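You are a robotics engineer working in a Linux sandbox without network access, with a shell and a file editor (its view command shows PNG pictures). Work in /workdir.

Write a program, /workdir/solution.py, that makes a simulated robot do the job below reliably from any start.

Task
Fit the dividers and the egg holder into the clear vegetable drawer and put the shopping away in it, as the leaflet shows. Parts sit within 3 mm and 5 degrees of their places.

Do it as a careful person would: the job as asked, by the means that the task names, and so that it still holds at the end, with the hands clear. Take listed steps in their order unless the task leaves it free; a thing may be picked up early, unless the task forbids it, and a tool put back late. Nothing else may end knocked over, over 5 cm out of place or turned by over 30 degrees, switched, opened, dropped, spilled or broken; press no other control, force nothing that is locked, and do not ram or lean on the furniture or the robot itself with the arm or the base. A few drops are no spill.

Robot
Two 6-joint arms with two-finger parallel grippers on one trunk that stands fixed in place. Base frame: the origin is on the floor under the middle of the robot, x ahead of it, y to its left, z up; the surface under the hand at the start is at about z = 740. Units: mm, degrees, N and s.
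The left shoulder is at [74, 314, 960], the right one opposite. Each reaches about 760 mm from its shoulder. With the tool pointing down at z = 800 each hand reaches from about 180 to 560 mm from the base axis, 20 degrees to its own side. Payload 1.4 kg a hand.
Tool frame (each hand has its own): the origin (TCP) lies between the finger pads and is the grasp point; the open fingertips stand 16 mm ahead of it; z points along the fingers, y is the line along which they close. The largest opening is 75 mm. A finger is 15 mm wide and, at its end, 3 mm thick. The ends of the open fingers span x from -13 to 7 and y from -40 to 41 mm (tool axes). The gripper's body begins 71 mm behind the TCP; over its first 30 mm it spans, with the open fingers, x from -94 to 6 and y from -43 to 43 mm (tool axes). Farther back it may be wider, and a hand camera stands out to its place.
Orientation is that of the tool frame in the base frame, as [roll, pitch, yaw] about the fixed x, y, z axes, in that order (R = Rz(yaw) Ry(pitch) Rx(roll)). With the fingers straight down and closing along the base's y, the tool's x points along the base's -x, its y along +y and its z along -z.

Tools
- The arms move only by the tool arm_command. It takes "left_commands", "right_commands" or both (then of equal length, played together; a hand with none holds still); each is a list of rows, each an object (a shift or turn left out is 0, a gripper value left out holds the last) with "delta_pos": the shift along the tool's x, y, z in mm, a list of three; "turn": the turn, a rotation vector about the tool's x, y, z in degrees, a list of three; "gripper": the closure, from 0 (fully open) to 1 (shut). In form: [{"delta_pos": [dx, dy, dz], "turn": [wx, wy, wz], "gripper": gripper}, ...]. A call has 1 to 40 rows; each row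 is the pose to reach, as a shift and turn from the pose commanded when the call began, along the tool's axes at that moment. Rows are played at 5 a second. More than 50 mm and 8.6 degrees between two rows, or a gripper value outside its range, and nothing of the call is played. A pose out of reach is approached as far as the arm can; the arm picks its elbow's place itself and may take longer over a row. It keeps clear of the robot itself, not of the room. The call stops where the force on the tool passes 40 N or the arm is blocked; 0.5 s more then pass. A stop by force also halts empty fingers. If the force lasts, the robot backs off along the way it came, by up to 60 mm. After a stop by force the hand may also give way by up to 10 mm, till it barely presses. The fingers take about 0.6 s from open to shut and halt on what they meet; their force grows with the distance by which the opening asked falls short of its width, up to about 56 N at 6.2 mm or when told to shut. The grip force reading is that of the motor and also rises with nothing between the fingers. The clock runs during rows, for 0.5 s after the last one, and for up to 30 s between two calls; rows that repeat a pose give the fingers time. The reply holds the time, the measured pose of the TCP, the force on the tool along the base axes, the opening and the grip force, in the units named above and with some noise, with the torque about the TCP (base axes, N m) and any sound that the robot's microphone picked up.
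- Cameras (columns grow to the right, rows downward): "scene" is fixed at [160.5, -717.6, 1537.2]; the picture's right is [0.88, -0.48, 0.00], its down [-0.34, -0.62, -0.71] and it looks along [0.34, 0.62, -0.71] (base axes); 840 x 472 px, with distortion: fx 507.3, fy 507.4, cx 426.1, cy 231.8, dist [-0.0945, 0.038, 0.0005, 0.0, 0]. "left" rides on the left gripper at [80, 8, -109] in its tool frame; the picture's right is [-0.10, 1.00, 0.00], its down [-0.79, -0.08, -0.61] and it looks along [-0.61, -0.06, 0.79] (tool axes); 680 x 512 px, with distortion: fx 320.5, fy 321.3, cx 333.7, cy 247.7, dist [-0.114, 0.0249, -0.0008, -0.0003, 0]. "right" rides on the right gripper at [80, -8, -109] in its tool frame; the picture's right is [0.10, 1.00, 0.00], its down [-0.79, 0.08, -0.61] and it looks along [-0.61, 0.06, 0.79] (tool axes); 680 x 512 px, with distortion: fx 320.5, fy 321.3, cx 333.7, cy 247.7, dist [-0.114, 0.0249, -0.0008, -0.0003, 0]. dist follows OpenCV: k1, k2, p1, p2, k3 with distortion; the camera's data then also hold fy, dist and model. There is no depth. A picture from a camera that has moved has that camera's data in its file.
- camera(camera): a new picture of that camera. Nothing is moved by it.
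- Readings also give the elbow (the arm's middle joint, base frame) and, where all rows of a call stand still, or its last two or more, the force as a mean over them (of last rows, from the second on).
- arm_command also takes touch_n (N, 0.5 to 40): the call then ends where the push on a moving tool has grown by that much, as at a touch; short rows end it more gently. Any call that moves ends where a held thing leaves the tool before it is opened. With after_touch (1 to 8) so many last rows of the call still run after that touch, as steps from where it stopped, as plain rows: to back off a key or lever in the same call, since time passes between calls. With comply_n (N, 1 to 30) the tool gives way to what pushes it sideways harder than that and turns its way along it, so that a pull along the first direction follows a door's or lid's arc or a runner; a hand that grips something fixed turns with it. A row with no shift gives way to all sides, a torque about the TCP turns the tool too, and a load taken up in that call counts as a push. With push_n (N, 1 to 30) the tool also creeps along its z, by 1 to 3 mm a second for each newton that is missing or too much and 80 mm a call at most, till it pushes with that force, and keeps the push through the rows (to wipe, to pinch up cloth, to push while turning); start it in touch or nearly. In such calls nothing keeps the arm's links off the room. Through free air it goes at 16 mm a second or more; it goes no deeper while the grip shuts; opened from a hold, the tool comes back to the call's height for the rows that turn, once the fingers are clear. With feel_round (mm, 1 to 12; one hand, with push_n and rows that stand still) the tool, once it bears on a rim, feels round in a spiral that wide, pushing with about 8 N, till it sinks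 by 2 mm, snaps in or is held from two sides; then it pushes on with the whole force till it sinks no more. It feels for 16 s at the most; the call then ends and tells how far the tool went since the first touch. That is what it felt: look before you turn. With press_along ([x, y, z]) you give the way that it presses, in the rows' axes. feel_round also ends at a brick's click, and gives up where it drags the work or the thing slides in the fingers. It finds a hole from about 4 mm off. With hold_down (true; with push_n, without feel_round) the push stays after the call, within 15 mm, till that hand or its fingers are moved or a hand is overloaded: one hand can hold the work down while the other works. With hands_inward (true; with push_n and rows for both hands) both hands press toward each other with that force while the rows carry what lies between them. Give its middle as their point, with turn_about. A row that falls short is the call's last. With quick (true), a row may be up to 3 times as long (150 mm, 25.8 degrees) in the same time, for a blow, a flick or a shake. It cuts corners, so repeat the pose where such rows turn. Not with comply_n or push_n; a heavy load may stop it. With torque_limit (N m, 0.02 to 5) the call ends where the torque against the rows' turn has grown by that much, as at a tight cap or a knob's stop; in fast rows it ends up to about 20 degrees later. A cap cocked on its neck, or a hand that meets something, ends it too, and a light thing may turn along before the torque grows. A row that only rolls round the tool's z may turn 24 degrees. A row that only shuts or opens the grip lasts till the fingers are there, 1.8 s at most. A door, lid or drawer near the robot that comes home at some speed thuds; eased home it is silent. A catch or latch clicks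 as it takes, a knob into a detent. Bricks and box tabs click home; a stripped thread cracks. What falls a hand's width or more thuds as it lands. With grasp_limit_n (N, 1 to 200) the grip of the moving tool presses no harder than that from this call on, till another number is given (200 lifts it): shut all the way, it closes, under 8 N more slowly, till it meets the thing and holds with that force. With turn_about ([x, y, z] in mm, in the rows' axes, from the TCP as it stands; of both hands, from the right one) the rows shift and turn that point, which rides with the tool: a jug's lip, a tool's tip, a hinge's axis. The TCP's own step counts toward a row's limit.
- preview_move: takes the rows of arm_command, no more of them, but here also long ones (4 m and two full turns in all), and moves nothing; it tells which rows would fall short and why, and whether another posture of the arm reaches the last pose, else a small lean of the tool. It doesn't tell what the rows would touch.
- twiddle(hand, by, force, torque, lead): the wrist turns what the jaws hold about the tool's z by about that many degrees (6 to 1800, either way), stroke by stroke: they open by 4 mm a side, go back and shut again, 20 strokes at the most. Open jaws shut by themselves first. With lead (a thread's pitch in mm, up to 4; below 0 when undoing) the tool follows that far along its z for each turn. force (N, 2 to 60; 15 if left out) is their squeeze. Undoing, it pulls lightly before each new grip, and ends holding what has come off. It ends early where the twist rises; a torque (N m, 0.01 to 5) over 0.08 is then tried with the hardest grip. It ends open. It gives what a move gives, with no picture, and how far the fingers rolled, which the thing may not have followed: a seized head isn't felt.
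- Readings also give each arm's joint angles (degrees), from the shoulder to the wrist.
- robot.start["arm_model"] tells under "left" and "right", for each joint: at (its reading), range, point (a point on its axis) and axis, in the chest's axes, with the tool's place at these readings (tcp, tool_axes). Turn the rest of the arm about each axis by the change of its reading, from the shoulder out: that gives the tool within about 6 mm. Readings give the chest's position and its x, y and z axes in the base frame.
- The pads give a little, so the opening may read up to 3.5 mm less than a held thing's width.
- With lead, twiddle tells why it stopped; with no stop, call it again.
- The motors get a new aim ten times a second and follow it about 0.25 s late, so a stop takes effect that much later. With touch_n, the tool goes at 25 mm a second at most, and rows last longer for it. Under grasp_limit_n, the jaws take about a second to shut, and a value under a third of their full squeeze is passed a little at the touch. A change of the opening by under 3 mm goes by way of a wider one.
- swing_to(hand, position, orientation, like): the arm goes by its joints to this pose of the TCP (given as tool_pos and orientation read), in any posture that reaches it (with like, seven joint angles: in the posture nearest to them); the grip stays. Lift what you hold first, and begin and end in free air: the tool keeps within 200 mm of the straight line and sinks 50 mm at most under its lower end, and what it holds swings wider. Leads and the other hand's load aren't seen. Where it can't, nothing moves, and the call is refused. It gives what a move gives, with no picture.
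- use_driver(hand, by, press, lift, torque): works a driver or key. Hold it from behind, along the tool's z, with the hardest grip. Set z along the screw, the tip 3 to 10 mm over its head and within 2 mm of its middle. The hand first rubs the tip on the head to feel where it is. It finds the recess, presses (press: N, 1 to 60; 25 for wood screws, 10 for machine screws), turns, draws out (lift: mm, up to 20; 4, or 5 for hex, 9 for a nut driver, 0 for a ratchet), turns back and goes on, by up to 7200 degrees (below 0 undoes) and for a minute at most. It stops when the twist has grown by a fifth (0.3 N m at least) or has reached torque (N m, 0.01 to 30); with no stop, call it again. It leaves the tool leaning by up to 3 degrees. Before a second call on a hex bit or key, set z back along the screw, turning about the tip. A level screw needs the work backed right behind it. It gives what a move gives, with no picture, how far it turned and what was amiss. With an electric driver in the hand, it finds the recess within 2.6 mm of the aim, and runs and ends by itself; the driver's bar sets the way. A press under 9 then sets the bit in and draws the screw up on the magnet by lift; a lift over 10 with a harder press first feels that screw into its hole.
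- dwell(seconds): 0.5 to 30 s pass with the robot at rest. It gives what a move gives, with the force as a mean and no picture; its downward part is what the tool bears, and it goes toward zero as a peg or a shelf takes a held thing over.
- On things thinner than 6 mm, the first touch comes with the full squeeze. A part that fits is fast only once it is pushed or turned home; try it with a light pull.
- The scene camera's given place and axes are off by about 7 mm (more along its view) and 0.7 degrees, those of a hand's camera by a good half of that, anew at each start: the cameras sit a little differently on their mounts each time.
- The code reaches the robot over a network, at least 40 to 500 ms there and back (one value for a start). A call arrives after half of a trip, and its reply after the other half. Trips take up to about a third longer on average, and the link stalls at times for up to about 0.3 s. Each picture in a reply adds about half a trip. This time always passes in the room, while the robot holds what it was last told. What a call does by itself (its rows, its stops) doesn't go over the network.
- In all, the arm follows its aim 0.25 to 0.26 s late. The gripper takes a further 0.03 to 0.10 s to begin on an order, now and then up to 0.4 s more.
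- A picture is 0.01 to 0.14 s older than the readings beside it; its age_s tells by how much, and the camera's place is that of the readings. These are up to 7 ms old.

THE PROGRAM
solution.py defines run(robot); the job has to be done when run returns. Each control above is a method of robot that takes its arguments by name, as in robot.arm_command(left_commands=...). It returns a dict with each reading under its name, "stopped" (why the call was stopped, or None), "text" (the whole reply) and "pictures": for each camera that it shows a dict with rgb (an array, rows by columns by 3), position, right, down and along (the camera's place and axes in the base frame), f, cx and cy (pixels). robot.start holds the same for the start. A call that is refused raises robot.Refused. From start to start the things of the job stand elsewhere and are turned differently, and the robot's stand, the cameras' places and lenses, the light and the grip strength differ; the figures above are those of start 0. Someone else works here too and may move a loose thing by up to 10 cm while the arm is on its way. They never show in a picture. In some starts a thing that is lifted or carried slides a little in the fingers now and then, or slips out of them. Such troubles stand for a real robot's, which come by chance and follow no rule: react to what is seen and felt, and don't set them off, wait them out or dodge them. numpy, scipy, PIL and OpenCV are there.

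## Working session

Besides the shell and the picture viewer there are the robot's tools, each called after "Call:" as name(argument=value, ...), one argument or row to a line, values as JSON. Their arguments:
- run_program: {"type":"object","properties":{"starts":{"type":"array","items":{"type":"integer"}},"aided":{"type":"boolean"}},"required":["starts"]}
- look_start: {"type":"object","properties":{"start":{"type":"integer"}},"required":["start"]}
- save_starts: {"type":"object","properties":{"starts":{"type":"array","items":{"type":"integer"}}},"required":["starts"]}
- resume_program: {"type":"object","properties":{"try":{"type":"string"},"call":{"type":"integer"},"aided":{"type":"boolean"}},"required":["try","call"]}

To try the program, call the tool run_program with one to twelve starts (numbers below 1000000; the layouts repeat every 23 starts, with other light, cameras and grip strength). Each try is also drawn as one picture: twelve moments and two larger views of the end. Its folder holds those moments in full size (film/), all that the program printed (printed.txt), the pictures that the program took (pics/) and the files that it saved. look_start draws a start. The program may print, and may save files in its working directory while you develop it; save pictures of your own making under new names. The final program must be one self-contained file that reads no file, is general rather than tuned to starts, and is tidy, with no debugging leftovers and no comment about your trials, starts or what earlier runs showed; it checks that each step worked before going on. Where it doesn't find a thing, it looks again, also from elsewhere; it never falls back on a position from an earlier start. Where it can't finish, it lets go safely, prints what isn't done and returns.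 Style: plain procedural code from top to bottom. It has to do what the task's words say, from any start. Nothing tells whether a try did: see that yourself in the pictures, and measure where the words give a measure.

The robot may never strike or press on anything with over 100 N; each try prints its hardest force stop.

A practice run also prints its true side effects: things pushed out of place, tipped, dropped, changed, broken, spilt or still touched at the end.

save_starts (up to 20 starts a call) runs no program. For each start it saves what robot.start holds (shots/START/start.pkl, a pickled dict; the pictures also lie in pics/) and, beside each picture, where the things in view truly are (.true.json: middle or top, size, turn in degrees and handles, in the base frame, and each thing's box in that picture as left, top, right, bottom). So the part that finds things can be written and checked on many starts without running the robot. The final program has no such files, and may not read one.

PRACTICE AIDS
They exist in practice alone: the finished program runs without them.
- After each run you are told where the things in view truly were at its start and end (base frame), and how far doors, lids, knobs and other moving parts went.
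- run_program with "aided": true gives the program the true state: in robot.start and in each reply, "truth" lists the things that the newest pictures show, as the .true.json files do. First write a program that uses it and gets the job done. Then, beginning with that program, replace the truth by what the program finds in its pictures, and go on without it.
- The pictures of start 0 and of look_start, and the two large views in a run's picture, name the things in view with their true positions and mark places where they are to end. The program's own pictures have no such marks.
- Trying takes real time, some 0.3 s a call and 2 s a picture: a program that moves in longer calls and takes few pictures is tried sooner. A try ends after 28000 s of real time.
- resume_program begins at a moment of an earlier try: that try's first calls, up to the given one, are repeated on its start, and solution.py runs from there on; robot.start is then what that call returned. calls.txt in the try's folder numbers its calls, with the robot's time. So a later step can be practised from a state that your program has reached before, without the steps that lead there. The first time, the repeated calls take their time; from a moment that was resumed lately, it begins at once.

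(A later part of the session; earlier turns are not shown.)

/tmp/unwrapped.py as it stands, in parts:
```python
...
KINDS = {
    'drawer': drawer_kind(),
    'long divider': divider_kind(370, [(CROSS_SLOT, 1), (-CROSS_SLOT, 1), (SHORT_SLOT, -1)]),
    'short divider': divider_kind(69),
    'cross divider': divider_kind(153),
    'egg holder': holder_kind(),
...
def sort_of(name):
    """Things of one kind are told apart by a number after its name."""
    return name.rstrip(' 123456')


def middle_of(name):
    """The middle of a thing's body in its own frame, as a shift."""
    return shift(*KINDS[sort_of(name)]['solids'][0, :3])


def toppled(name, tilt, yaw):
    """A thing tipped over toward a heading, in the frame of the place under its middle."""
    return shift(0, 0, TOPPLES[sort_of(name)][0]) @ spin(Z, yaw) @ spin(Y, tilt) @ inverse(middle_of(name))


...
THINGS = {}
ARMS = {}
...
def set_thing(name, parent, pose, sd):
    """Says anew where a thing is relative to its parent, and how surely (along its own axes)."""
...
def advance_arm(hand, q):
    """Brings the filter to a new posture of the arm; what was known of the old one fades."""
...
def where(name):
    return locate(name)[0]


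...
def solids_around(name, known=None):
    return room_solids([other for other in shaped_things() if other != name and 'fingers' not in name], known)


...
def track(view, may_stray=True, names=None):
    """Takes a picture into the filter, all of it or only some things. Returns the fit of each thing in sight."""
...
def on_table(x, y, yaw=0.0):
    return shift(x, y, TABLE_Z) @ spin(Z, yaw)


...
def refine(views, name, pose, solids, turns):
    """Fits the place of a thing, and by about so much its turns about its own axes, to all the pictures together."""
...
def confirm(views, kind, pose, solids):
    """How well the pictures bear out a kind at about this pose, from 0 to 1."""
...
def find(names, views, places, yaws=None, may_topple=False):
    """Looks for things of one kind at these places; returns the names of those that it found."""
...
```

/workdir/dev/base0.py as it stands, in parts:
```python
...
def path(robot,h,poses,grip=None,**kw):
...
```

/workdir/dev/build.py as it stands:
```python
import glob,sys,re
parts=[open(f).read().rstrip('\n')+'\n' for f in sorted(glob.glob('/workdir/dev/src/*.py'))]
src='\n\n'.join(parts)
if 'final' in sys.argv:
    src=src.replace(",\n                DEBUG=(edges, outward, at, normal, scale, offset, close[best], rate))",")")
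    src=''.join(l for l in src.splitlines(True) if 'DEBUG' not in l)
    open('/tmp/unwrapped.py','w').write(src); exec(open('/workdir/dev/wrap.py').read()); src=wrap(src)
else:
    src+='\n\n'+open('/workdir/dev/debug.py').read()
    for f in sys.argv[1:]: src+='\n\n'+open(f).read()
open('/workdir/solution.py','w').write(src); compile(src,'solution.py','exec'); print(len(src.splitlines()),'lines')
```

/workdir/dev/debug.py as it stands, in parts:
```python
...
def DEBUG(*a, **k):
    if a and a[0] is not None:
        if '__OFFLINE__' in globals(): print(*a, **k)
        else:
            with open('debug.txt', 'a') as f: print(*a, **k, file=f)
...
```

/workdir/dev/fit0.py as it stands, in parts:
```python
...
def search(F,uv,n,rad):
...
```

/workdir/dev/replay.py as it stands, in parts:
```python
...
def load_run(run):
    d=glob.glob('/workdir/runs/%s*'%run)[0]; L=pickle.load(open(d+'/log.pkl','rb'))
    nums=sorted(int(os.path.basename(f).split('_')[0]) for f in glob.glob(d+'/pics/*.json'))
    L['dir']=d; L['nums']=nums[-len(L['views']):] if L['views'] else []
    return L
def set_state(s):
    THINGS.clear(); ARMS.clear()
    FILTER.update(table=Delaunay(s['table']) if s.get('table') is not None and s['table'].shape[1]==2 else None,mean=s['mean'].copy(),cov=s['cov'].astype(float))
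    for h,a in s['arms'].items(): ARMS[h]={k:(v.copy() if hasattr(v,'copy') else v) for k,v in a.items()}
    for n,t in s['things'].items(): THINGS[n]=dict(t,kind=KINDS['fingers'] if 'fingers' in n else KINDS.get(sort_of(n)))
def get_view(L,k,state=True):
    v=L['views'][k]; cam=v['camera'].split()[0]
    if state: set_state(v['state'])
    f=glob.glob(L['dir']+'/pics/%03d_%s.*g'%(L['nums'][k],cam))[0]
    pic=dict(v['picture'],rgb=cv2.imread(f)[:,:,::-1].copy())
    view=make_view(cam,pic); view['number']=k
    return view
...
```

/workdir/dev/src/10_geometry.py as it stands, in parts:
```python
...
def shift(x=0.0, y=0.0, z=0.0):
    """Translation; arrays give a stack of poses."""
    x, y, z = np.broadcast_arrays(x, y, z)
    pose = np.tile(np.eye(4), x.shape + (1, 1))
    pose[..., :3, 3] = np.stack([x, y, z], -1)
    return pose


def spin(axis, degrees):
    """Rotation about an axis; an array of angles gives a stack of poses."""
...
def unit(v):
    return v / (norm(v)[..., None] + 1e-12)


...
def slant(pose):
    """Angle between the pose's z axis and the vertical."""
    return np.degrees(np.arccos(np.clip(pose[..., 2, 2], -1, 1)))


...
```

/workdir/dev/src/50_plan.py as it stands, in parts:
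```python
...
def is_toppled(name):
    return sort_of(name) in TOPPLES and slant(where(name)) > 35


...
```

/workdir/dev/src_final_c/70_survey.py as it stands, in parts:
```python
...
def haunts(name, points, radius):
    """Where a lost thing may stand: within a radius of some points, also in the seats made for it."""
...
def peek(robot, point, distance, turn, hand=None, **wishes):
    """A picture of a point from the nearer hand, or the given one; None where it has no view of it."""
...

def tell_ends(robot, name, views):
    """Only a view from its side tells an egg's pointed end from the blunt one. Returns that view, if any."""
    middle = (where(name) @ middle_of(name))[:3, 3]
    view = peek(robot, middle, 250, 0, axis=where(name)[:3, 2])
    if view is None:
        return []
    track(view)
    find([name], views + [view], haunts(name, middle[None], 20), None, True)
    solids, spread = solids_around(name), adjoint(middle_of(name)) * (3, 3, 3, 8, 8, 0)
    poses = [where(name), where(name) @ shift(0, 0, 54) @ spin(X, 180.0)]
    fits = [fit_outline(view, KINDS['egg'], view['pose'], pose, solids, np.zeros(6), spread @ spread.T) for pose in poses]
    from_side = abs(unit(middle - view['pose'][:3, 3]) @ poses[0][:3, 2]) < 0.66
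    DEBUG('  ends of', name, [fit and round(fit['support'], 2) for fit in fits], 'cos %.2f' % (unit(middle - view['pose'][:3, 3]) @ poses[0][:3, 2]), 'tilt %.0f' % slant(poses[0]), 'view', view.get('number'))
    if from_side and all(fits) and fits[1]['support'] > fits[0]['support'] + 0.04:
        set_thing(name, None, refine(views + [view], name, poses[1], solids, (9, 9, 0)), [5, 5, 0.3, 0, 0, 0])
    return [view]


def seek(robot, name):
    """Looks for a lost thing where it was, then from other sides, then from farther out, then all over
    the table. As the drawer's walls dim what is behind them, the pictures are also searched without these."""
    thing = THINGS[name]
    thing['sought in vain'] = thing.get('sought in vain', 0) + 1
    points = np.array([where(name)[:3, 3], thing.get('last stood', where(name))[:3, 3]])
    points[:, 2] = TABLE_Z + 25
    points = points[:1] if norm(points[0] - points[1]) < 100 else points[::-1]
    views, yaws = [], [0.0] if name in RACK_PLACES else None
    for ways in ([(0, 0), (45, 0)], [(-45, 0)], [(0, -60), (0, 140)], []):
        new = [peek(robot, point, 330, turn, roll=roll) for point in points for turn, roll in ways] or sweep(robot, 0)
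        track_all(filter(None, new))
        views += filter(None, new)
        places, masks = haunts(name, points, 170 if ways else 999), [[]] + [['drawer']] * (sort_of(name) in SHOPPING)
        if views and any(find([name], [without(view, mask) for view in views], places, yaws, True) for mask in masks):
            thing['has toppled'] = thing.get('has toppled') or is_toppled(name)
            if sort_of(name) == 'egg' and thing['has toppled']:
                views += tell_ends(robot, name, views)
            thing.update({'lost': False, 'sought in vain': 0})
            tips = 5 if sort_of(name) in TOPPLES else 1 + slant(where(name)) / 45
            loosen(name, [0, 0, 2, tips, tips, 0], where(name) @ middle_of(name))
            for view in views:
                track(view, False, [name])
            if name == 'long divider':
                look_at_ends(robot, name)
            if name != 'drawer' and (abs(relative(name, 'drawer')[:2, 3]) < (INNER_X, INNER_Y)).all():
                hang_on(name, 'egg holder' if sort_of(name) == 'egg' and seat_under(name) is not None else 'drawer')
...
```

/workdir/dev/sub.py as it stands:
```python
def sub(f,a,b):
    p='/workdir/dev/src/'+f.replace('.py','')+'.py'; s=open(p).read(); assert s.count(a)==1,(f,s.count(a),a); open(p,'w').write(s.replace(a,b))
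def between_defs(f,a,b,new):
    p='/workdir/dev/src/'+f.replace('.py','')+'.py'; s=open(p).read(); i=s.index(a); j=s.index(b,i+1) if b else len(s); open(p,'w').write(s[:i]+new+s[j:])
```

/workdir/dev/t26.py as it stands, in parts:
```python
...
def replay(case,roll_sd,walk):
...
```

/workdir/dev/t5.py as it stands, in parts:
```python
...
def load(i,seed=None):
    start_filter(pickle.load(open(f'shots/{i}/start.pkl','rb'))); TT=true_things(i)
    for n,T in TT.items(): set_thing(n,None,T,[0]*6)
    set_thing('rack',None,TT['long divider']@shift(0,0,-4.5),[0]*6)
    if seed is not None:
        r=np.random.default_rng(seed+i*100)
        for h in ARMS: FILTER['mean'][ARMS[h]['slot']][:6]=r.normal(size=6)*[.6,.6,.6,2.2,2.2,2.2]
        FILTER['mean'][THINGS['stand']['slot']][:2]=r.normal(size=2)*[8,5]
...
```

```bash
cd /workdir; grep -n "^TOPPLES" -B2 -A3 dev/src/*.py; sed -n '/^def toppled/,/^def [a-z_]*(/p;/^def middle_of/,/^def [a-z_]*(/p' dev/src/*.py; sed -n '/^def fit_outline/,/^def shaped/p' dev/src/40_vision.py; cat dev/replay.py | head -30; grep -n "found egg" runs/02[3569]_*/debug.txt runs/034*/debug.txt | grep -v "tilt [0-9] " | cut -c1-150; python3 -c "
import pickle;L=pickle.load(open('runs/034_start232/log.pkl','rb'));print([t for t in L['views'][43]['truth'] if 'brown' in t['name']][:3])"
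```

```text
dev/src/20_shapes.py-212-}
dev/src/20_shapes.py-213-# What can topple: how high its middle then lies, and by how much it may be tipped.
dev/src/20_shapes.py:214:TOPPLES = {'egg': (22.5, [30, 60, 88]), 'bottle': (19.2, [90])}
dev/src/20_shapes.py-215-
dev/src/20_shapes.py-216-
dev/src/20_shapes.py-217-def sort_of(name):
def middle_of(name):
    """The middle of a thing's body in its own frame, as a shift."""
    return shift(*KINDS[sort_of(name)]['solids'][0, :3])


def toppled(name, tilt, yaw):
def toppled(name, tilt, yaw):
    """A thing tipped over toward a heading, in the frame of the place under its middle."""
    return shift(0, 0, TOPPLES[sort_of(name)][0]) @ spin(Z, yaw) @ spin(Y, tilt) @ inverse(middle_of(name))


def rack_kind():
def fit_outline(view, kind, camera, pose, solids, mean, cov):
    """Fits a kind's outline to a picture, given a prior on the shift and turn from its pose.

    Returns None where too little of it is in sight."""
    start = pose @ from_six(mean)
    _, edges, outward, at, normal, scale = outline(view, kind, (inverse(camera) @ start)[None])
    masked = kind is not KINDS['fingers']
    keep = np.flatnonzero(~pixel(view['masked'], at) if masked else at[:, 0] > 0)
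    cells = np.c_[at[keep] // 5, normal[keep] > 0]
    keep = keep[np.unique(cells, axis=0, return_index=True)[1]]
    keep = keep[~hidden(carry(start, edges[keep, :3]), camera[:3, 3], solids)]
    if len(keep) < 8:
        return None
    edges, outward, at, normal, scale = (a[keep] for a in (edges, outward, at, normal, scale))
    rate = scale[:, None] * np.c_[outward, np.radians(np.cross(edges[:, :3], outward))]
    spread = np.percentile(np.sqrt(((rate @ cov) * rate).sum(1).clip(0)), 90)
    offset, weight = edge_candidates(view, at, normal, edges[:, 9], int(np.clip(2.5 * spread + 5, 6, 60)), masked)
    noise = np.hypot(0.5, kind['rough'] * scale)
    values, vectors = np.linalg.eigh(cov)
    root = vectors * np.sqrt(values.clip(0))
    white = rate @ root

    def closeness(guess, blur):
        miss = (offset - (guess @ white.T)[..., None]) / np.hypot(noise, blur)[:, None]
        return weight * np.exp(-0.5 * miss ** 2)

    def merit(guess, blur):
        return np.log(closeness(guess, blur).max(-1) + 0.2).sum(-1) - (guess ** 2).sum(-1)

    guesses, width = np.zeros((1, 6)), 1.3
    while spread * width > 1.5:
        drawn = guesses[RANDOM.integers(len(guesses), size=400)] + RANDOM.normal(size=(400, 6)) * width
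        drawn, width = np.vstack([guesses, drawn]), width / 2
        guesses = drawn[np.argsort(-merit(drawn, spread * width * 0.7))[:12]]
    for blur in (1.5, 1.0, 0.7, 0.5, 0.3, 0, 0):
        close = closeness(guesses, blur)
        share = close / (close.sum(-1, keepdims=True) + 0.08) / (noise ** 2 + blur ** 2)[:, None] / 3
        normal_matrix = np.einsum('gn,ni,nj->gij', share.sum(-1), white, white) + np.eye(6)
        guesses = np.linalg.solve(normal_matrix, ((share * offset).sum(-1) @ white)[..., None])[..., 0]
    best = np.argmax(merit(guesses, 0))
    information = rate.T @ (share[best].sum(-1)[:, None] * rate)
    return dict(count=len(keep), support=closeness(guesses[best], 1.0).max(-1).mean(), surprise=norm(guesses[best]),
                change=root @ guesses[best], information=information,
                pull=rate.T @ (share[best] * offset).sum(-1) + information @ mean,
                DEBUG=(edges, outward, at, normal, scale, offset, close[best], rate))


def shaped_things():
exec(open('/workdir/dev/lib.py').read())
import re
def load_run(run):
    d=glob.glob('/workdir/runs/%s*'%run)[0]; L=pickle.load(open(d+'/log.pkl','rb'))
    nums=sorted(int(os.path.basename(f).split('_')[0]) for f in glob.glob(d+'/pics/*.json'))
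    L['dir']=d; L['nums']=nums[-len(L['views']):] if L['views'] else []
    return L
def set_state(s):
    THINGS.clear(); ARMS.clear()
    FILTER.update(table=Delaunay(s['table']) if s.get('table') is not None and s['table'].shape[1]==2 else None,mean=s['mean'].copy(),cov=s['cov'].astype(float))
    for h,a in s['arms'].items(): ARMS[h]={k:(v.copy() if hasattr(v,'copy') else v) for k,v in a.items()}
    for n,t in s['things'].items(): THINGS[n]=dict(t,kind=KINDS['fingers'] if 'fingers' in n else KINDS.get(sort_of(n)))
def get_view(L,k,state=True):
    v=L['views'][k]; cam=v['camera'].split()[0]
    if state: set_state(v['state'])
    f=glob.glob(L['dir']+'/pics/%03d_%s.*g'%(L['nums'][k],cam))[0]
    pic=dict(v['picture'],rgb=cv2.imread(f)[:,:,::-1].copy())
    view=make_view(cam,pic); view['number']=k
    return view
if __name__=='__main__' and len(sys.argv)>2 and sys.argv[0].endswith('replay.py'):
    L=load_run(sys.argv[1]); ims=[]
    for k in map(int,sys.argv[2].split(',')):
        view=get_view(L,k); fits=track(view); DEBUG_FITS(view,fits)
        im=draw(view,fits,1.0,'nomask' not in sys.argv); cv2.putText(im,'v%d'%k,(5,20),0,.7,(255,255,255),2); ims.append(im)
    sheet(ims,int(sys.argv[3]) if len(sys.argv)>3 else 2)
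runs/023_start77/debug.txt:295:  found egg 3 [471.48 555.82 747.21] tilt 63 was [465. 535. 765.]
runs/023_start77/debug.txt:622:  found egg 3 [482.43 524.71 741.01] tilt 26 was [465. 540. 765.]
runs/023_start77/debug.txt:652:  found egg 3 [486.14 508.43 742.49] tilt 56 was [482.42 524.7  765.  ]
runs/023_start77/debug.txt:683:  found egg 3 [486.18 514.15 733.06] tilt 44 was [486.13 508.44 765.  ]
runs/023_start91/debug.txt:170:  found egg 5 [681.34 456.75 762.29] tilt 97 was [593.7  495.77 765.  ]
runs/025_start96/debug.txt:212:  found egg 4 [437.95 535.3  741.94] tilt 24 was [439.37 528.92 765.  ]
runs/029_start144/debug.txt:208:  found egg 3 [464.26 136.11 764.34] tilt 93 was [467.61 123.23 765.  ]
runs/034_start218/debug.txt:61:  found egg 1 [400.2  414.28 766.95] tilt 97 was [400.78 408.   765.  ]
runs/034_start218/debug.txt:73:  found egg 1 [400.43 414.23 767.55] tilt 98 was [352.25 439.11 765.  ]
runs/034_start218/debug.txt:112:  found egg 6 [411.3  400.22 762.64] tilt 88 was [412.   399.22 765.  ]
runs/034_start218/debug.txt:151:  found egg 5 [409.36 407.32 760.  ] tilt 85 was [406.21 396.82 765.  ]
runs/034_start218/debug.txt:171:  found egg 5 [485.7  359.67 750.65] tilt 10 was [488.76 358.36 765.  ]
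runs/034_start219/debug.txt:61:  found egg 4 [413.06 381.66 759.77] tilt 85 was [406.21 376.82 765.  ]
runs/034_start219/debug.txt:85:  found egg 4 [351.44 430.48 764.68] tilt 94 was [404. 420. 765.]
runs/034_start219/debug.txt:102:  found egg 4 [415.34 386.   765.16] tilt 95 was [416.97 383.03 765.  ]
runs/034_start219/debug.txt:143:  found egg 1 [483.7  273.89 748.61] tilt 19 was [486.06 280.8  765.  ]
runs/034_start219/debug.txt:162:  found egg 2 [416.26 404.5  761.45] tilt 87 was [412.   399.22 765.  ]
runs/034_start232/debug.txt:66:  found egg 6 [453.44 327.46 757.17] tilt 90 was [440. 316. 765.]
runs/034_start232/debug.txt:79:  found egg 6 [453.43 326.29 757.78] tilt 88 was [448.4  381.37 765.  ]
runs/034_start232/debug.txt:114:  found egg 4 [435.26 350.51 746.21] tilt 67 was [426.21 336.82 765.  ]
runs/034_start232/debug.txt:125:  found egg 4 [434.94 349.95 746.64] tilt 68 was [435.24 350.52 765.  ]
runs/034_start232/debug.txt:135:  found egg 4 [433.85 350.13 746.78] tilt 67 was [434.94 349.95 765.  ]
runs/034_start232/debug.txt:155:  found egg 4 [561.98 251.77 758.25] tilt 52 was [552.65 237.8  765.  ]
runs/034_start232/debug.txt:192:  found egg 1 [394.92 304.65 749.98] tilt 74 was [380. 296. 765.]
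runs/034_start232/debug.txt:214:  found egg 1 [536.13 243.45 760.44] tilt 39 was [552.9 238.  765. ]
runs/034_start237/debug.txt:61:  found egg 4 [411.85  46.22 767.79] tilt 104 was [412.    39.22 765.  ]
runs/034_start237/debug.txt:82:  found egg 4 [ 421.2  -642.01  794.68] tilt 176 was [ 421.22 -642.47  765.  ]
runs/034_start237/debug.txt:106:  found egg 4 [ 392.83 -601.81  762.04] tilt 91 was [ 396.97 -603.03  765.  ]
runs/034_start237/debug.txt:153:  found egg 3 [435.22 278.9  759.27] tilt 90 was [433.79 276.82 765.  ]
runs/034_start237/debug.txt:174:  found egg 3 [500.31 258.3  751.8 ] tilt 20 was [506.1  255.33 765.  ]
runs/034_start237/debug.txt:198:  found egg 1 [447.15 277.99 762.29] tilt 90 was [446.21 276.82 765.  ]
runs/034_start237/debug.txt:217:  found egg 1 [514.69 187.9  751.12] tilt 22 was [506.05 189.24 765.  ]
[{'name': 'brown egg', 'centre': [552.0, 174.0, 779.0], 'size': [43.0, 43.0, 55.0], 'yaw': -90.0, 'tilt': 0, 'foot_top_z': [751.0, 806.0]}, {'name': 'brown egg', 'centre': [553.0, 306.0, 778.0], 'size': [43.0, 43.0, 55.0], 'yaw': 130.0, 'tilt': 8, 'foot_top_z': [747.0, 809.0]}, {'name': 'brown egg', 'centre': [585.0, 399.0, 768.0], 'size': [43.0, 43.0, 55.0], 'yaw': -164.0, 'tilt': 0, 'foot_top_z': [740.0, 795.0]}]
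```

```bash
cd /workdir; cat > dev/t47.py <<'E'
import glob,pickle,re,collections
c=collections.Counter(); cases=[]
for f in sorted(glob.glob('/workdir/runs/02[3569]_*/log.pkl')+glob.glob('/workdir/runs/034_*/log.pkl')):
    L=pickle.load(open(f,'rb')); run=f.split('/')[-2]
    txt=open(f.replace('log.pkl','debug.txt')).read().split('\n'); last=None; recent=[]
    for l in txt:
        m=re.match(r'  v(\d+) ',l) 
        if m: recent.append(int(m[1]))
        m=re.search(r'ends of.*view (\d+)',l)
        if m: recent.append(int(m[1]))
        if l.startswith(('>>','SETBACK','   ends ','TRUTH')): recent=[]
        m=re.match(r'  found (egg \d) \[ *([-\d.]+) +([-\d.]+) +([-\d.]+) *\] tilt (\d+)',l)
        if m and recent and L['views'][recent[-1]]['truth']:
            p=[float(m[k]) for k in (2,3,4)]
            eggs=[t for k in recent for t in L['views'][k]['truth'] if t['name']=='brown egg']
            if eggs:
                t=min(eggs,key=lambda t:(t['centre'][0]-p[0])**2+(t['centre'][1]-p[1])**2)
                cases.append((run,m[1],recent,t,int(m[5])))
                print(run,m[1],recent,'est tilt',m[5],'true',t['centre'],t['tilt'],t['yaw'])
            recent=[]
pickle.dump(cases,open('/tmp/eggs.pkl','wb'))
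E
python3 dev/t47.py
```

```text
023_start70 egg 2 [20, 21] est tilt 2 true [339.0, -257.0, 768.0] 0 47.0
023_start71 egg 2 [20, 21] est tilt 8 true [552.0, 305.0, 778.0] 7 84.0
023_start77 egg 3 [87, 88, 89, 90, 91, 92, 93, 94, 95, 96, 97, 98, 99, 100, 101, 102, 103, 104, 105] est tilt 3 true [456.0, 299.0, 768.0] 0 -56.0
023_start77 egg 3 [108, 109] est tilt 0 true [456.0, 299.0, 768.0] 0 -56.0
023_start77 egg 3 [112, 113] est tilt 0 true [456.0, 299.0, 768.0] 0 -56.0
023_start77 egg 3 [116, 117] est tilt 0 true [456.0, 299.0, 768.0] 0 -56.0
023_start77 egg 3 [120, 121] est tilt 0 true [456.0, 299.0, 768.0] 0 -56.0
023_start77 egg 3 [124, 125] est tilt 0 true [456.0, 299.0, 768.0] 0 -56.0
023_start77 egg 3 [128, 129] est tilt 0 true [456.0, 299.0, 768.0] 0 -56.0
023_start77 egg 3 [132, 133, 134] est tilt 63 true [456.0, 299.0, 768.0] 0 -56.0
023_start77 egg 3 [263, 264] est tilt 0 true [480.0, 181.0, 782.0] 4 -11.0
023_start77 egg 3 [267, 268] est tilt 0 true [480.0, 181.0, 782.0] 4 -11.0
023_start77 egg 3 [271, 272] est tilt 0 true [480.0, 181.0, 782.0] 4 -11.0
023_start77 egg 3 [275, 276] est tilt 26 true [480.0, 181.0, 782.0] 4 -11.0
023_start77 egg 3 [279, 280, 281, 282, 283, 284, 285, 286, 287, 288, 289, 290, 291, 292, 293, 294, 295, 296, 297] est tilt 56 true [480.0, 181.0, 782.0] 4 -11.0
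023_start77 egg 3 [300, 301, 302, 303, 304, 305, 306, 307, 308, 309, 310, 311, 312, 313, 314, 315, 316, 317, 318] est tilt 44 true [480.0, 181.0, 782.0] 4 -11.0
023_start77 egg 3 [321, 322] est tilt 0 true [480.0, 181.0, 782.0] 4 -11.0
023_start77 egg 3 [325, 326] est tilt 6 true [480.0, 181.0, 782.0] 4 -11.0
023_start77 egg 3 [333, 334] est tilt 0 true [480.0, 181.0, 782.0] 4 -11.0
023_start77 egg 3 [337, 338] est tilt 0 true [480.0, 181.0, 782.0] 4 -11.0
023_start77 egg 3 [341, 342] est tilt 0 true [480.0, 181.0, 782.0] 4 -11.0
023_start77 egg 3 [345, 346] est tilt 0 true [480.0, 181.0, 782.0] 4 -11.0
023_start77 egg 3 [349, 350] est tilt 0 true [480.0, 181.0, 782.0] 4 -11.0
023_start77 egg 3 [353, 354] est tilt 5 true [480.0, 181.0, 782.0] 4 -11.0
023_start77 egg 3 [357, 358] est tilt 0 true [480.0, 181.0, 782.0] 4 -11.0
023_start77 egg 3 [361, 362] est tilt 0 true [480.0, 181.0, 782.0] 4 -11.0
023_start91 egg 5 [74, 75] est tilt 97 true [661.0, 466.0, 761.0] 99 70.0
023_start91 egg 5 [112, 113] est tilt 6 true [538.0, 408.0, 778.0] 5 -175.0
025_start104 egg 6 [80, 81, 82, 83] est tilt 3 true [640.0, 378.0, 768.0] 0 95.0
025_start104 egg 4 [93, 94] est tilt 4 true [596.0, 443.0, 768.0] 0 -6.0
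025_start96 egg 4 [87, 88] est tilt 24 true [425.0, 530.0, 767.0] 24 93.0
026_start107 egg 6 [63, 64] est tilt 1 true [649.0, 391.0, 768.0] 0 45.0
026_start110 egg 4 [84, 85] est tilt 6 true [556.0, 342.0, 778.0] 9 -133.0
029_start139 egg 2 [19, 20] est tilt 3 true [645.0, -31.0, 768.0] 0 -1.0
029_start139 egg 2 [24, 25] est tilt 4 true [645.0, -31.0, 768.0] 0 -1.0
029_start139 egg 2 [29, 30] est tilt 4 true [645.0, -31.0, 768.0] 0 -1.0
029_start139 egg 2 [37, 38] est tilt 2 true [479.0, -296.0, 768.0] 0 -21.0
029_start140 egg 1 [20, 21] est tilt 4 true [553.0, 306.0, 778.0] 3 71.0
029_start140 egg 2 [28, 29] est tilt 1 true [460.0, 325.0, 768.0] 0 62.0
029_start144 egg 3 [86, 87] est tilt 93 true [461.0, 163.0, 761.0] 99 -133.0
034_start218 egg 1 [20, 21, 22] est tilt 97 true [382.0, 429.0, 761.0] 99 81.0
034_start218 egg 1 [25, 26, 27] est tilt 98 true [382.0, 429.0, 761.0] 99 81.0
034_start218 egg 1 [32, 33, 34] est tilt 2 true [493.0, 293.0, 778.0] 2 -82.0
034_start218 egg 6 [41, 42, 43] est tilt 88 true [401.0, 425.0, 761.0] 99 5.0
034_start218 egg 6 [48, 49, 50] est tilt 5 true [493.0, 227.0, 779.0] 9 0.0
034_start218 egg 5 [56, 57, 58] est tilt 85 true [405.0, 435.0, 761.0] 99 17.0
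034_start218 egg 5 [64, 65, 66] est tilt 10 true [495.0, 358.0, 778.0] 9 -133.0
034_start219 egg 4 [20, 21, 22] est tilt 85 true [413.0, 404.0, 761.0] 99 12.0
034_start219 egg 4 [27, 28, 29, 30, 31] est tilt 94 true [392.0, 422.0, 761.0] 99 -98.0
034_start219 egg 4 [36, 37, 38] est tilt 95 true [407.0, 400.0, 761.0] 99 45.0
034_start219 egg 4 [43, 44, 45] est tilt 5 true [493.0, 342.0, 778.0] 7 -107.0
034_start219 egg 1 [52, 53] est tilt 19 true [498.0, 276.0, 778.0] 16 -68.0
034_start219 egg 2 [58, 59, 60] est tilt 87 true [412.0, 422.0, 761.0] 99 -146.0
034_start219 egg 2 [66, 67, 68] est tilt 3 true [499.0, 209.0, 778.0] 4 84.0
034_start232 egg 6 [22, 23, 24] est tilt 90 true [447.0, 354.0, 761.0] 99 172.0
034_start232 egg 6 [27, 28, 29] est tilt 88 true [447.0, 354.0, 761.0] 99 172.0
034_start232 egg 6 [34, 35, 36] est tilt 8 true [553.0, 306.0, 778.0] 8 130.0
034_start232 egg 4 [41, 42, 43] est tilt 67 true [415.0, 369.0, 761.0] 99 -165.0
034_start232 egg 4 [46, 47, 48] est tilt 68 true [415.0, 369.0, 761.0] 99 -165.0
034_start232 egg 4 [51, 52, 53] est tilt 67 true [415.0, 369.0, 761.0] 99 -165.0
034_start232 egg 4 [59, 60, 61] est tilt 52 true [549.0, 235.0, 776.0] 51 -3.0
034_start232 egg 4 [67, 68, 69] est tilt 3 true [456.0, 361.0, 768.0] 0 86.0
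034_start232 egg 1 [74, 75, 76] est tilt 74 true [383.0, 329.0, 761.0] 99 -1.0
034_start232 egg 1 [82, 83, 84] est tilt 39 true [556.0, 239.0, 777.0] 36 -87.0
034_start232 egg 1 [89, 90, 91] est tilt 5 true [553.0, 240.0, 778.0] 8 -75.0
034_start237 egg 4 [20, 21, 22] est tilt 104 true [394.0, 71.0, 761.0] 99 33.0
034_start237 egg 4 [27, 28, 29] est tilt 176 true [414.0, -639.0, 768.0] 180 147.0
034_start237 egg 4 [37, 38, 39] est tilt 91 true [369.0, -622.0, 761.0] 99 146.0
034_start237 egg 4 [47, 48, 49] est tilt 1 true [413.0, -659.0, 768.0] 0 -76.0
034_start237 egg 3 [57, 58, 59] est tilt 90 true [436.0, 307.0, 761.0] 99 -13.0
034_start237 egg 3 [65, 66, 67] est tilt 20 true [505.0, 254.0, 778.0] 16 -144.0
034_start237 egg 1 [75, 76, 77] est tilt 90 true [436.0, 306.0, 761.0] 99 12.0
034_start237 egg 1 [82, 83, 84] est tilt 22 true [501.0, 189.0, 778.0] 23 -71.0
```

```bash
cd /workdir; python3 - <<'E'
exec(open('/workdir/dev/sub.py').read())
s=open('/workdir/dev/src/70_survey.py').read()
a=s.index('def tell_ends('); b=s.index('def seek(')
s=s[:a]+'''def fit_egg(name, views):
    """Chooses how an egg lies. On the table it rests on either end or on its side; it may also lean on something."""
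    middle, solids = (where(name) @ middle_of(name))[:3, 3], solids_around(name)
    other_way, spot = shift(0, 0, 54) @ spin(X, 180.0), on_table(*middle[:2])
    guesses = [(pose, (9, 9, 0), 0.03) for pose in (where(name), where(name) @ other_way)]
    guesses += [(pose, (1, 1, 0), 0) for pose in (spot, spot @ other_way)]
    guesses += [(pose, (9, 1, 0), 0) for pose in spot @ toppled(name, 99.0, np.arange(0, 360, 30.0))]
    poses = [refine(views, name, pose, solids, turns) for pose, turns, _ in guesses]
    scores = [confirm(views, KINDS['egg'], pose, solids) - guess[2] for pose, guess in zip(poses, guesses)]
    DEBUG('  egg fits', ' '.join('%.2f(t%d,%d)' % (scores[k], slant(poses[k]), np.degrees(np.arctan2(*poses[k][1::-1, 2]))) for k in np.argsort(scores)[::-1][:6]))
    set_thing(name, None, poses[np.argmax(scores)], [5, 5, 0.3, 0, 0, 0])


def tell_ends(robot, name, views):
    """Only a view from its side tells an egg's pointed end from the blunt one. Adds such views."""
    for _ in range(3):
        middle = (where(name) @ middle_of(name))[:3, 3]
        view = peek(robot, middle, 250, 0, axis=where(name)[:3, 2])
        if view is None:
            return
        track(view)
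        views.append(view)
        fit_egg(name, views[-5:])
        if abs(unit(middle - view['pose'][:3, 3]) @ where(name)[:3, 2]) < 0.6:
            return


'''+s[b:]
open('/workdir/dev/src/70_survey.py','w').write(s)
sub('70_survey','''            thing['has toppled'] = thing.get('has toppled') or is_toppled(name)
            if sort_of(name) == 'egg' and thing['has toppled']:
                views += tell_ends(robot, name, views)
''','''            if sort_of(name) == 'egg':
                tell_ends(robot, name, views)
''')
E
cat > dev/t48.py <<'E'
exec(open('/workdir/dev/replay.py').read().split("if __name__")[0])
import time
cases=[c for c in pickle.load(open('/tmp/eggs.pkl','rb')) if c[0]!='023_start77']
part=int(sys.argv[1]); Ls={}
real=DEBUG
for run,name,recent,t,est in cases[part::2]:
    if run not in Ls: Ls={run:load_run(run)}
    L=Ls[run]; DEBUG=lambda *a,**k:None
    set_state(L['views'][recent[0]]['state']); THINGS[name]['lost']=True; views=[]
    for k in recent[-3:]:
        for h,a in L['views'][k]['state']['arms'].items():
            advance_arm(h,a['joints']); ARMS[h]['opening']=a['opening']
        v=get_view(L,k,False); track(v); views.append(v)
    p=np.array([t['centre']],float)
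    if not find([name],views[:2],haunts(name,p,40),None,True): print(run,name,'not found'); continue
    THINGS[name]['lost']=False
    first=slant(where(name)); out=[]; DEBUG=lambda *a,**k:out.append(a[1]) if a[0]=='  egg fits' else None
    t0=time.time(); fit_egg(name,views)
    print(run[2:],name[-1],len(views),'true',t['tilt'],'logged',est,'first %.0f'%first,'|',out[-1],'%.1fs'%(time.time()-t0),flush=True)
E
(OMP_NUM_THREADS=1 python3 dev/t48.py 0 > /tmp/e0.txt 2>&1 &  OMP_NUM_THREADS=1 python3 dev/t48.py 1 > /tmp/e1.txt 2>&1; wait); sort /tmp/e0.txt /tmp/e1.txt | sed 's/_start/_/' | cut -c1-150
```

```text
    v=get_view(L,k,False); track(v); views.append(v)
    v=get_view(L,k,False); track(v); views.append(v)
  File "/workdir/dev/t48.py", line 13, in <module>
  File "/workdir/dev/t48.py", line 13, in <module>
  File "<string>", line 16, in get_view
  File "<string>", line 16, in get_view
034_218 egg 1 not found
034_218 egg 1 not found
034_218 egg 1 not found
034_218 egg 6 not found
3_70 2 2 true 0 logged 2 first 0 | 0.65(t0,-155) 0.62(t179,-33) 0.62(t1,-149) 0.59(t178,-55) 0.53(t99,22) 0.48(t99,-3) 0.4s
3_71 2 2 true 7 logged 8 first 0 | 0.59(t1,-62) 0.58(t9,-61) 0.55(t179,122) 0.51(t98,13) 0.51(t170,-153) 0.43(t98,27) 0.3s
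3_91 5 2 true 5 logged 6 first 0 | 0.61(t0,8) 0.60(t9,21) 0.53(t179,-160) 0.50(t98,26) 0.49(t98,21) 0.46(t163,-144) 0.5s
3_91 5 2 true 99 logged 97 first 97 | 0.57(t98,150) 0.56(t97,151) 0.56(t98,148) 0.54(t97,151) 0.45(t99,-12) 0.44(t99,-9) 0.5s
5_104 4 2 true 0 logged 4 first 0 | 0.60(t0,167) 0.57(t2,-175) 0.53(t99,32) 0.52(t179,-60) 0.51(t98,45) 0.51(t98,17) 0.4s
5_104 6 3 true 0 logged 3 first 0 | 0.56(t0,166) 0.53(t2,-167) 0.46(t97,37) 0.45(t99,45) 0.43(t99,9) 0.40(t98,-171) 0.6s
5_96 4 2 true 24 logged 24 first 23 | 0.53(t24,-89) 0.52(t151,89) 0.44(t100,6) 0.43(t0,-51) 0.42(t100,17) 0.38(t99,90) 0.5s
6_107 6 2 true 0 logged 1 first 0 | 0.57(t0,113) 0.53(t1,87) 0.51(t96,20) 0.48(t97,20) 0.43(t179,56) 0.40(t178,110) 0.5s
6_110 4 2 true 9 logged 6 first 0 | 0.67(t1,130) 0.66(t6,151) 0.61(t179,-70) 0.54(t172,-74) 0.52(t98,20) 0.52(t98,22) 0.4s
9_139 2 2 true 0 logged 2 first 0 | 0.60(t0,179) 0.58(t2,-177) 0.55(t179,-33) 0.52(t178,-76) 0.50(t99,51) 0.49(t98,33) 0.5s
9_139 2 2 true 0 logged 3 first 0 | 0.47(t0,144) 0.44(t3,157) 0.35(t98,67) 0.10(t98,46) 0.10(t99,90) 0.06(t99,0) 0.3s
9_139 2 2 true 0 logged 4 first 0 | 0.54(t1,152) 0.53(t6,-177) 0.44(t98,48) 0.42(t98,46) 0.38(t98,72) 0.23(t99,1) 0.4s
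9_139 2 2 true 0 logged 4 first 0 | 0.55(t1,152) 0.55(t7,-173) 0.45(t98,47) 0.43(t98,46) 0.37(t99,85) 0.21(t99,-4) 0.4s
9_140 1 2 true 3 logged 4 first 0 | 0.64(t0,42) 0.64(t5,22) 0.53(t179,-144) 0.50(t167,-161) 0.44(t98,13) 0.32(t98,60) 0.4s
9_140 2 2 true 0 logged 1 first 0 | 0.62(t0,166) 0.59(t1,179) 0.58(t179,-31) 0.55(t177,-52) 0.50(t99,51) 0.50(t99,39) 0.4s
9_144 3 2 true 99 logged 93 first 92 | 0.55(t97,110) 0.55(t98,109) 0.53(t92,111) 0.39(t99,-58) 0.39(t98,141) 0.38(t75,-60) 0.5s
IndexError: list index out of range
IndexError: list index out of range
Traceback (most recent call last):
Traceback (most recent call last):
```

```bash
cd /workdir; python3 - <<'E'
exec(open('/workdir/dev/sub.py').read())
sub('70_survey','''    guesses += [(pose, (1, 1, 0), 0) for pose in (spot, spot @ other_way)]
''','''    guesses += [(spot, (1, 1, 0), 0), (spot @ other_way, (1, 1, 0), 0.04)]
''')
s=open('/workdir/dev/t48.py').read()
s=s.replace("Ls={run:load_run(run)}","""
        Ls={run:load_run(run)}; L=Ls[run]
        hand=iter(sorted(int(os.path.basename(f).split('_')[0]) for f in glob.glob(L['dir']+'/pics/*.json') if 'scene' not in f and '/000_' not in f))
        L['nums']=[None if v['camera'].startswith('scene') else next(hand) for v in L['views']]""").replace("if c[0]!='023_start77'","if c[0][:3]=='034'")
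open('/workdir/dev/t48.py','w').write(s)
E
(OMP_NUM_THREADS=1 python3 dev/t48.py 0 > /tmp/e0.txt 2>&1 &  OMP_NUM_THREADS=1 python3 dev/t48.py 1 > /tmp/e1.txt 2>&1; wait); sort /tmp/e0.txt /tmp/e1.txt | sed 's/_start/_/' | cut -c1-140
```

```text
4_218 1 3 true 2 logged 2 first 0 | 0.72(t1,72) 0.69(t3,42) 0.46(t171,-161) 0.45(t99,-2) 0.44(t179,-124) 0.41(t98,-178) 0.8s
4_218 1 3 true 99 logged 97 first 95 | 0.61(t98,151) 0.58(t96,151) 0.44(t99,-11) 0.42(t98,-177) 0.42(t98,-53) 0.40(t98,115) 0.6s
4_218 1 3 true 99 logged 98 first 96 | 0.61(t98,150) 0.58(t98,151) 0.45(t99,-19) 0.42(t99,-16) 0.42(t99,-173) 0.42(t104,-18) 0.7s
4_218 5 3 true 9 logged 10 first 10 | 0.67(t10,-29) 0.65(t2,-44) 0.45(t165,-179) 0.43(t179,148) 0.40(t99,-2) 0.40(t98,176) 0.5s
4_218 5 3 true 99 logged 85 first 92 | 0.61(t97,106) 0.61(t97,106) 0.59(t88,110) 0.45(t98,-91) 0.42(t76,-80) 0.41(t99,141) 0.6s
4_218 6 3 true 9 logged 5 first 0 | 0.66(t1,-29) 0.65(t12,-12) 0.47(t98,-10) 0.45(t166,130) 0.44(t179,138) 0.44(t98,176) 0.6s
4_218 6 3 true 99 logged 88 first 85 | 0.60(t97,121) 0.60(t97,120) 0.58(t89,124) 0.51(t98,129) 0.45(t99,-35) 0.41(t89,-42) 1.6s
4_219 1 2 true 16 logged 19 first 18 | 0.62(t99,22) 0.61(t16,64) 0.60(t98,16) 0.58(t0,44) 0.57(t154,-144) 0.53(t98,-161) 0.4s
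4_219 2 3 true 4 logged 3 first 0 | 0.73(t1,-100) 0.69(t3,-102) 0.53(t99,-20) 0.52(t99,16) 0.51(t99,6) 0.50(t176,126) 0.6s
4_219 2 3 true 99 logged 87 first 89 | 0.59(t97,122) 0.58(t97,122) 0.57(t84,129) 0.43(t99,-63) 0.42(t98,-32) 0.41(t72,-61) 0.6s
4_219 4 3 true 7 logged 5 first 0 | 0.71(t1,-139) 0.70(t5,-154) 0.51(t176,45) 0.49(t179,-31) 0.40(t99,3) 0.40(t98,-175) 0.6s
4_219 4 3 true 99 logged 85 first 79 | 0.56(t97,107) 0.55(t97,107) 0.55(t87,112) 0.43(t120,-55) 0.36(t98,64) 0.34(t99,-43) 0.6s
4_219 4 3 true 99 logged 94 first 97 | 0.60(t97,-7) 0.60(t97,-7) 0.58(t93,-8) 0.47(t63,178) 0.44(t1,-91) 0.43(t98,149) 0.7s
4_219 4 3 true 99 logged 95 first 91 | 0.58(t98,137) 0.58(t98,137) 0.55(t95,137) 0.42(t99,-52) 0.42(t110,-31) 0.41(t98,-6) 0.7s
4_232 1 3 true 36 logged 39 first 58 | 0.59(t53,-11) 0.48(t115,149) 0.45(t98,-3) 0.44(t98,-15) 0.42(t0,65) 0.39(t98,22) 0.5s
4_232 1 3 true 8 logged 5 first 0 | 0.69(t1,148) 0.68(t7,162) 0.55(t99,15) 0.52(t98,17) 0.51(t177,-75) 0.49(t179,-96) 0.5s
4_232 1 3 true 99 logged 74 first 63 | 0.59(t97,94) 0.56(t75,106) 0.54(t97,99) 0.43(t98,78) 0.41(t99,-66) 0.37(t111,-66) 0.6s
4_232 4 3 true 0 logged 3 first 0 | 0.54(t0,124) 0.51(t2,38) 0.43(t98,56) 0.35(t98,23) 0.30(t99,-174) 0.29(t98,-7) 0.7s
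4_232 4 3 true 51 logged 52 first 45 | 0.54(t128,-32) 0.52(t46,153) 0.51(t99,50) 0.50(t99,-53) 0.46(t99,-98) 0.45(t99,59) 0.6s
4_232 4 3 true 99 logged 67 first 68 | 0.57(t68,125) 0.57(t99,106) 0.57(t98,106) 0.39(t99,-61) 0.38(t99,-33) 0.37(t0,-152) 0.6s
4_232 4 3 true 99 logged 67 first 68 | 0.57(t98,106) 0.57(t66,126) 0.56(t98,106) 0.40(t99,79) 0.39(t99,-62) 0.37(t98,-30) 0.6s
4_232 4 3 true 99 logged 68 first 67 | 0.59(t99,107) 0.59(t98,107) 0.56(t68,126) 0.43(t98,133) 0.40(t99,-68) 0.38(t99,69) 0.6s
4_232 6 3 true 8 logged 8 first 0 | 0.66(t3,-41) 0.65(t10,-18) 0.49(t98,12) 0.38(t166,164) 0.35(t179,142) 0.27(t98,32) 0.5s
4_232 6 3 true 99 logged 88 first 89 | 0.62(t96,90) 0.61(t97,89) 0.61(t96,89) 0.60(t86,94) 0.40(t98,-62) 0.37(t98,-118) 0.7s
4_232 6 3 true 99 logged 90 first 89 | 0.60(t98,89) 0.58(t96,89) 0.58(t96,89) 0.57(t89,93) 0.39(t77,-91) 0.38(t98,-63) 0.6s
4_237 1 3 true 23 logged 22 first 21 | 0.63(t22,173) 0.53(t0,-177) 0.50(t159,-19) 0.44(t98,1) 0.43(t179,-33) 0.41(t99,19) 0.6s
4_237 1 3 true 99 logged 90 first 89 | 0.55(t97,105) 0.54(t97,105) 0.53(t91,107) 0.45(t98,-54) 0.42(t85,-61) 0.41(t99,-83) 0.7s
4_237 3 3 true 16 logged 20 first 20 | 0.56(t19,-37) 0.42(t152,-171) 0.37(t98,167) 0.35(t98,-27) 0.35(t179,102) 0.34(t0,-29) 0.5s
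4_237 3 3 true 99 logged 90 first 93 | 0.58(t97,76) 0.58(t97,76) 0.56(t89,79) 0.44(t73,-106) 0.42(t98,-62) 0.40(t98,-111) 0.6s
4_237 4 3 true 0 logged 1 first 0 | 0.64(t0,-139) 0.61(t2,-54) 0.50(t98,-23) 0.50(t99,-37) 0.49(t98,-46) 0.48(t178,162) 0.6s
4_237 4 3 true 180 logged 176 first 0 | 0.56(t98,142) 0.56(t175,119) 0.56(t179,92) 0.55(t2,160) 0.54(t6,161) 0.54(t99,130) 0.6s
4_237 4 3 true 99 logged 104 first 101 | 0.59(t99,120) 0.59(t98,120) 0.56(t103,119) 0.47(t99,-55) 0.47(t98,-56) 0.44(t99,-58) 0.6s
4_237 4 3 true 99 logged 91 first 95 | 0.58(t97,-127) 0.58(t98,-126) 0.56(t90,-130) 0.48(t98,-114) 0.43(t80,37) 0.41(t97,10) 0.6s
```

```bash
cd /workdir; python3 - <<'E'
exec(open('/workdir/dev/sub.py').read())
sub('70_survey','(spot @ other_way, (1, 1, 0), 0.04)','(spot @ other_way, (1, 1, 0), 0.02)')
E
sed -n 15,30p dev/src/70_survey.py; python3 dev/build.py
```

```text
def sweep(robot, turn):
    """Pictures of the whole table, with the hands turned by so much from their usual lookouts."""
    views = []
    for hand, side in SIDE.items():
        park(robot, OTHER[hand])
        for x, y, z, azimuth, tilt in np.array(LOOKOUTS, float):
            q = joints_for(hand, moved(pointing(azimuth * side + turn, tilt), (x, y * side + turn, z)))
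            if joint_room(q) > 0 and route(hand, q) is not None:
                travel(robot, hand, q)
                set_fingers(robot, hand, FULL_OPEN)
                views.append(take_view(robot, hand))
        park(robot, hand)
    return views

2618 lines
```

Call:
run_program(
  starts=[228,224],
  aided=true,
)

```text
start 228: the program ran to its end; ended at 1195 s after 804 calls; force stops 0; side effects: none; picture: runs/039_start228/film.png
truly, at the start (base frame, mm): vegetable drawer middle [537.0, 56.0, 782.0], turned -87.0 degrees; long divider middle [361.0, 53.0, 780.0], turned -93.0 degrees; cross divider middle [326.0, 190.0, 780.0], turned -93.0 degrees; cross divider middle [312.0, -79.0, 780.0], turned -93.0 degrees; short divider middle [319.0, 55.0, 780.0], turned -93.0 degrees; egg holder middle [436.0, 529.0, 765.0], turned -169.0 degrees; brown egg middle [549.0, 309.0, 779.0], turned -91.0 degrees; brown egg middle [689.0, 313.0, 768.0], turned -170.0 degrees; brown egg middle [445.0, 348.0, 768.0], turned -64.0 degrees; brown egg middle [610.0, 532.0, 768.0], turned 104.0 degrees; brown egg middle [694.0, 461.0, 768.0], turned 174.0 degrees; brown egg middle [617.0, 440.0, 779.0], turned -91.0 degrees; mandarin middle [662.0, -197.0, 760.0], turned 5.0 degrees; mandarin middle [581.0, -243.0, 760.0], turned -77.0 degrees; mandarin middle [731.0, -317.0, 760.0], turned -170.0 degrees; mandarin middle [276.0, -223.0, 760.0], turned 171.0 degrees
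truly, at the end (base frame, mm): vegetable drawer middle [538.0, 56.0, 782.0], turned -87.0 degrees; long divider middle [586.0, 59.0, 779.0], turned -87.0 degrees; cross divider middle [509.0, -8.0, 779.0], turned 3.0 degrees; cross divider middle [503.0, 118.0, 779.0], turned 3.0 degrees; short divider middle [626.0, 8.0, 779.0], turned 2.0 degrees; egg holder middle [500.0, 179.0, 769.0], turned 93.0 degrees; brown egg middle [546.0, 208.0, 783.0], turned -58.0 degrees; brown egg middle [547.0, 154.0, 782.0], turned -165.0 degrees; brown egg middle [455.0, 150.0, 783.0], turned -122.0 degrees; brown egg middle [499.0, 206.0, 782.0], turned 166.0 degrees; brown egg middle [501.0, 153.0, 782.0], turned 76.0 degrees; brown egg middle [452.0, 204.0, 783.0], turned 0.0 degrees; mandarin middle [478.0, 74.0, 764.0], turned 67.0 degrees; mandarin middle [483.0, 22.0, 764.0], turned 6.0 degrees; mandarin middle [542.0, 86.0, 764.0], turned 173.0 degrees; mandarin middle [547.0, 31.0, 764.0], turned -175.0 degrees
again: the long divider does not go down
again: the long divider does not go down
again: the long divider does not go down
again: the long divider does not go down
again: the long divider does not go down
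again: the long divider does not go down
again: the bottle 2 does not go down
setback with the bottle: the right arm stopped: stopped in row 10 (right hand): the held thing left the tool; the commanded pose is now the measured one
everything is in its place
cpu 127 s, 305 MB, calls 527, views 194

start 224: the program ran to its end; ended at 1235 s after 609 calls; force stops 0; side effects: none; picture: runs/039_start224/film.png
truly, at the start (base frame, mm): vegetable drawer middle [465.0, -144.0, 782.0], turned -88.0 degrees; long divider middle [289.0, -151.0, 780.0], turned -91.0 degrees; cross divider middle [248.0, -15.0, 780.0], turned -91.0 degrees; cross divider middle [245.0, -285.0, 780.0], turned -91.0 degrees; short divider middle [247.0, -150.0, 780.0], turned -91.0 degrees; egg holder middle [386.0, 185.0, 765.0], turned 2.0 degrees; brown egg middle [487.0, 125.0, 779.0], turned -90.0 degrees; brown egg middle [661.0, 136.0, 768.0], turned 3.0 degrees; brown egg middle [486.0, 352.0, 768.0], turned 11.0 degrees; brown egg middle [553.0, 125.0, 779.0], turned -90.0 degrees; brown egg middle [640.0, 317.0, 768.0], turned -169.0 degrees; brown egg middle [643.0, 203.0, 768.0], turned 87.0 degrees; mandarin middle [393.0, -394.0, 760.0], turned 179.0 degrees; mandarin middle [664.0, -544.0, 760.0], turned 15.0 degrees; mandarin middle [587.0, -426.0, 760.0], turned -1.0 degrees; mandarin middle [387.0, -636.0, 760.0], turned 161.0 degrees
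truly, at the end (base frame, mm): vegetable drawer middle [465.0, -144.0, 782.0], turned -88.0 degrees; long divider middle [514.0, -143.0, 779.0], turned -88.0 degrees; cross divider middle [435.0, -208.0, 779.0], turned -178.0 degrees; cross divider middle [431.0, -83.0, 779.0], turned -178.0 degrees; short divider middle [554.0, -193.0, 779.0], turned -177.0 degrees; egg holder middle [430.0, -20.0, 769.0], turned 92.0 degrees; brown egg middle [475.0, 9.0, 781.0], turned -43.0 degrees; brown egg middle [431.0, -47.0, 781.0], turned -43.0 degrees; brown egg middle [381.0, 6.0, 781.0], turned 47.0 degrees; brown egg middle [384.0, -48.0, 783.0], turned -174.0 degrees; brown egg middle [476.0, -45.0, 782.0], turned 163.0 degrees; brown egg middle [428.0, 8.0, 782.0], turned 16.0 degrees; mandarin middle [470.0, -175.0, 764.0], turned 22.0 degrees; mandarin middle [468.0, -118.0, 764.0], turned 108.0 degrees; mandarin middle [404.0, -172.0, 764.0], turned -168.0 degrees; mandarin middle [399.0, -116.0, 764.0], turned -37.0 degrees
everything is in its place
cpu 119 s, 281 MB, calls 399, views 136
```

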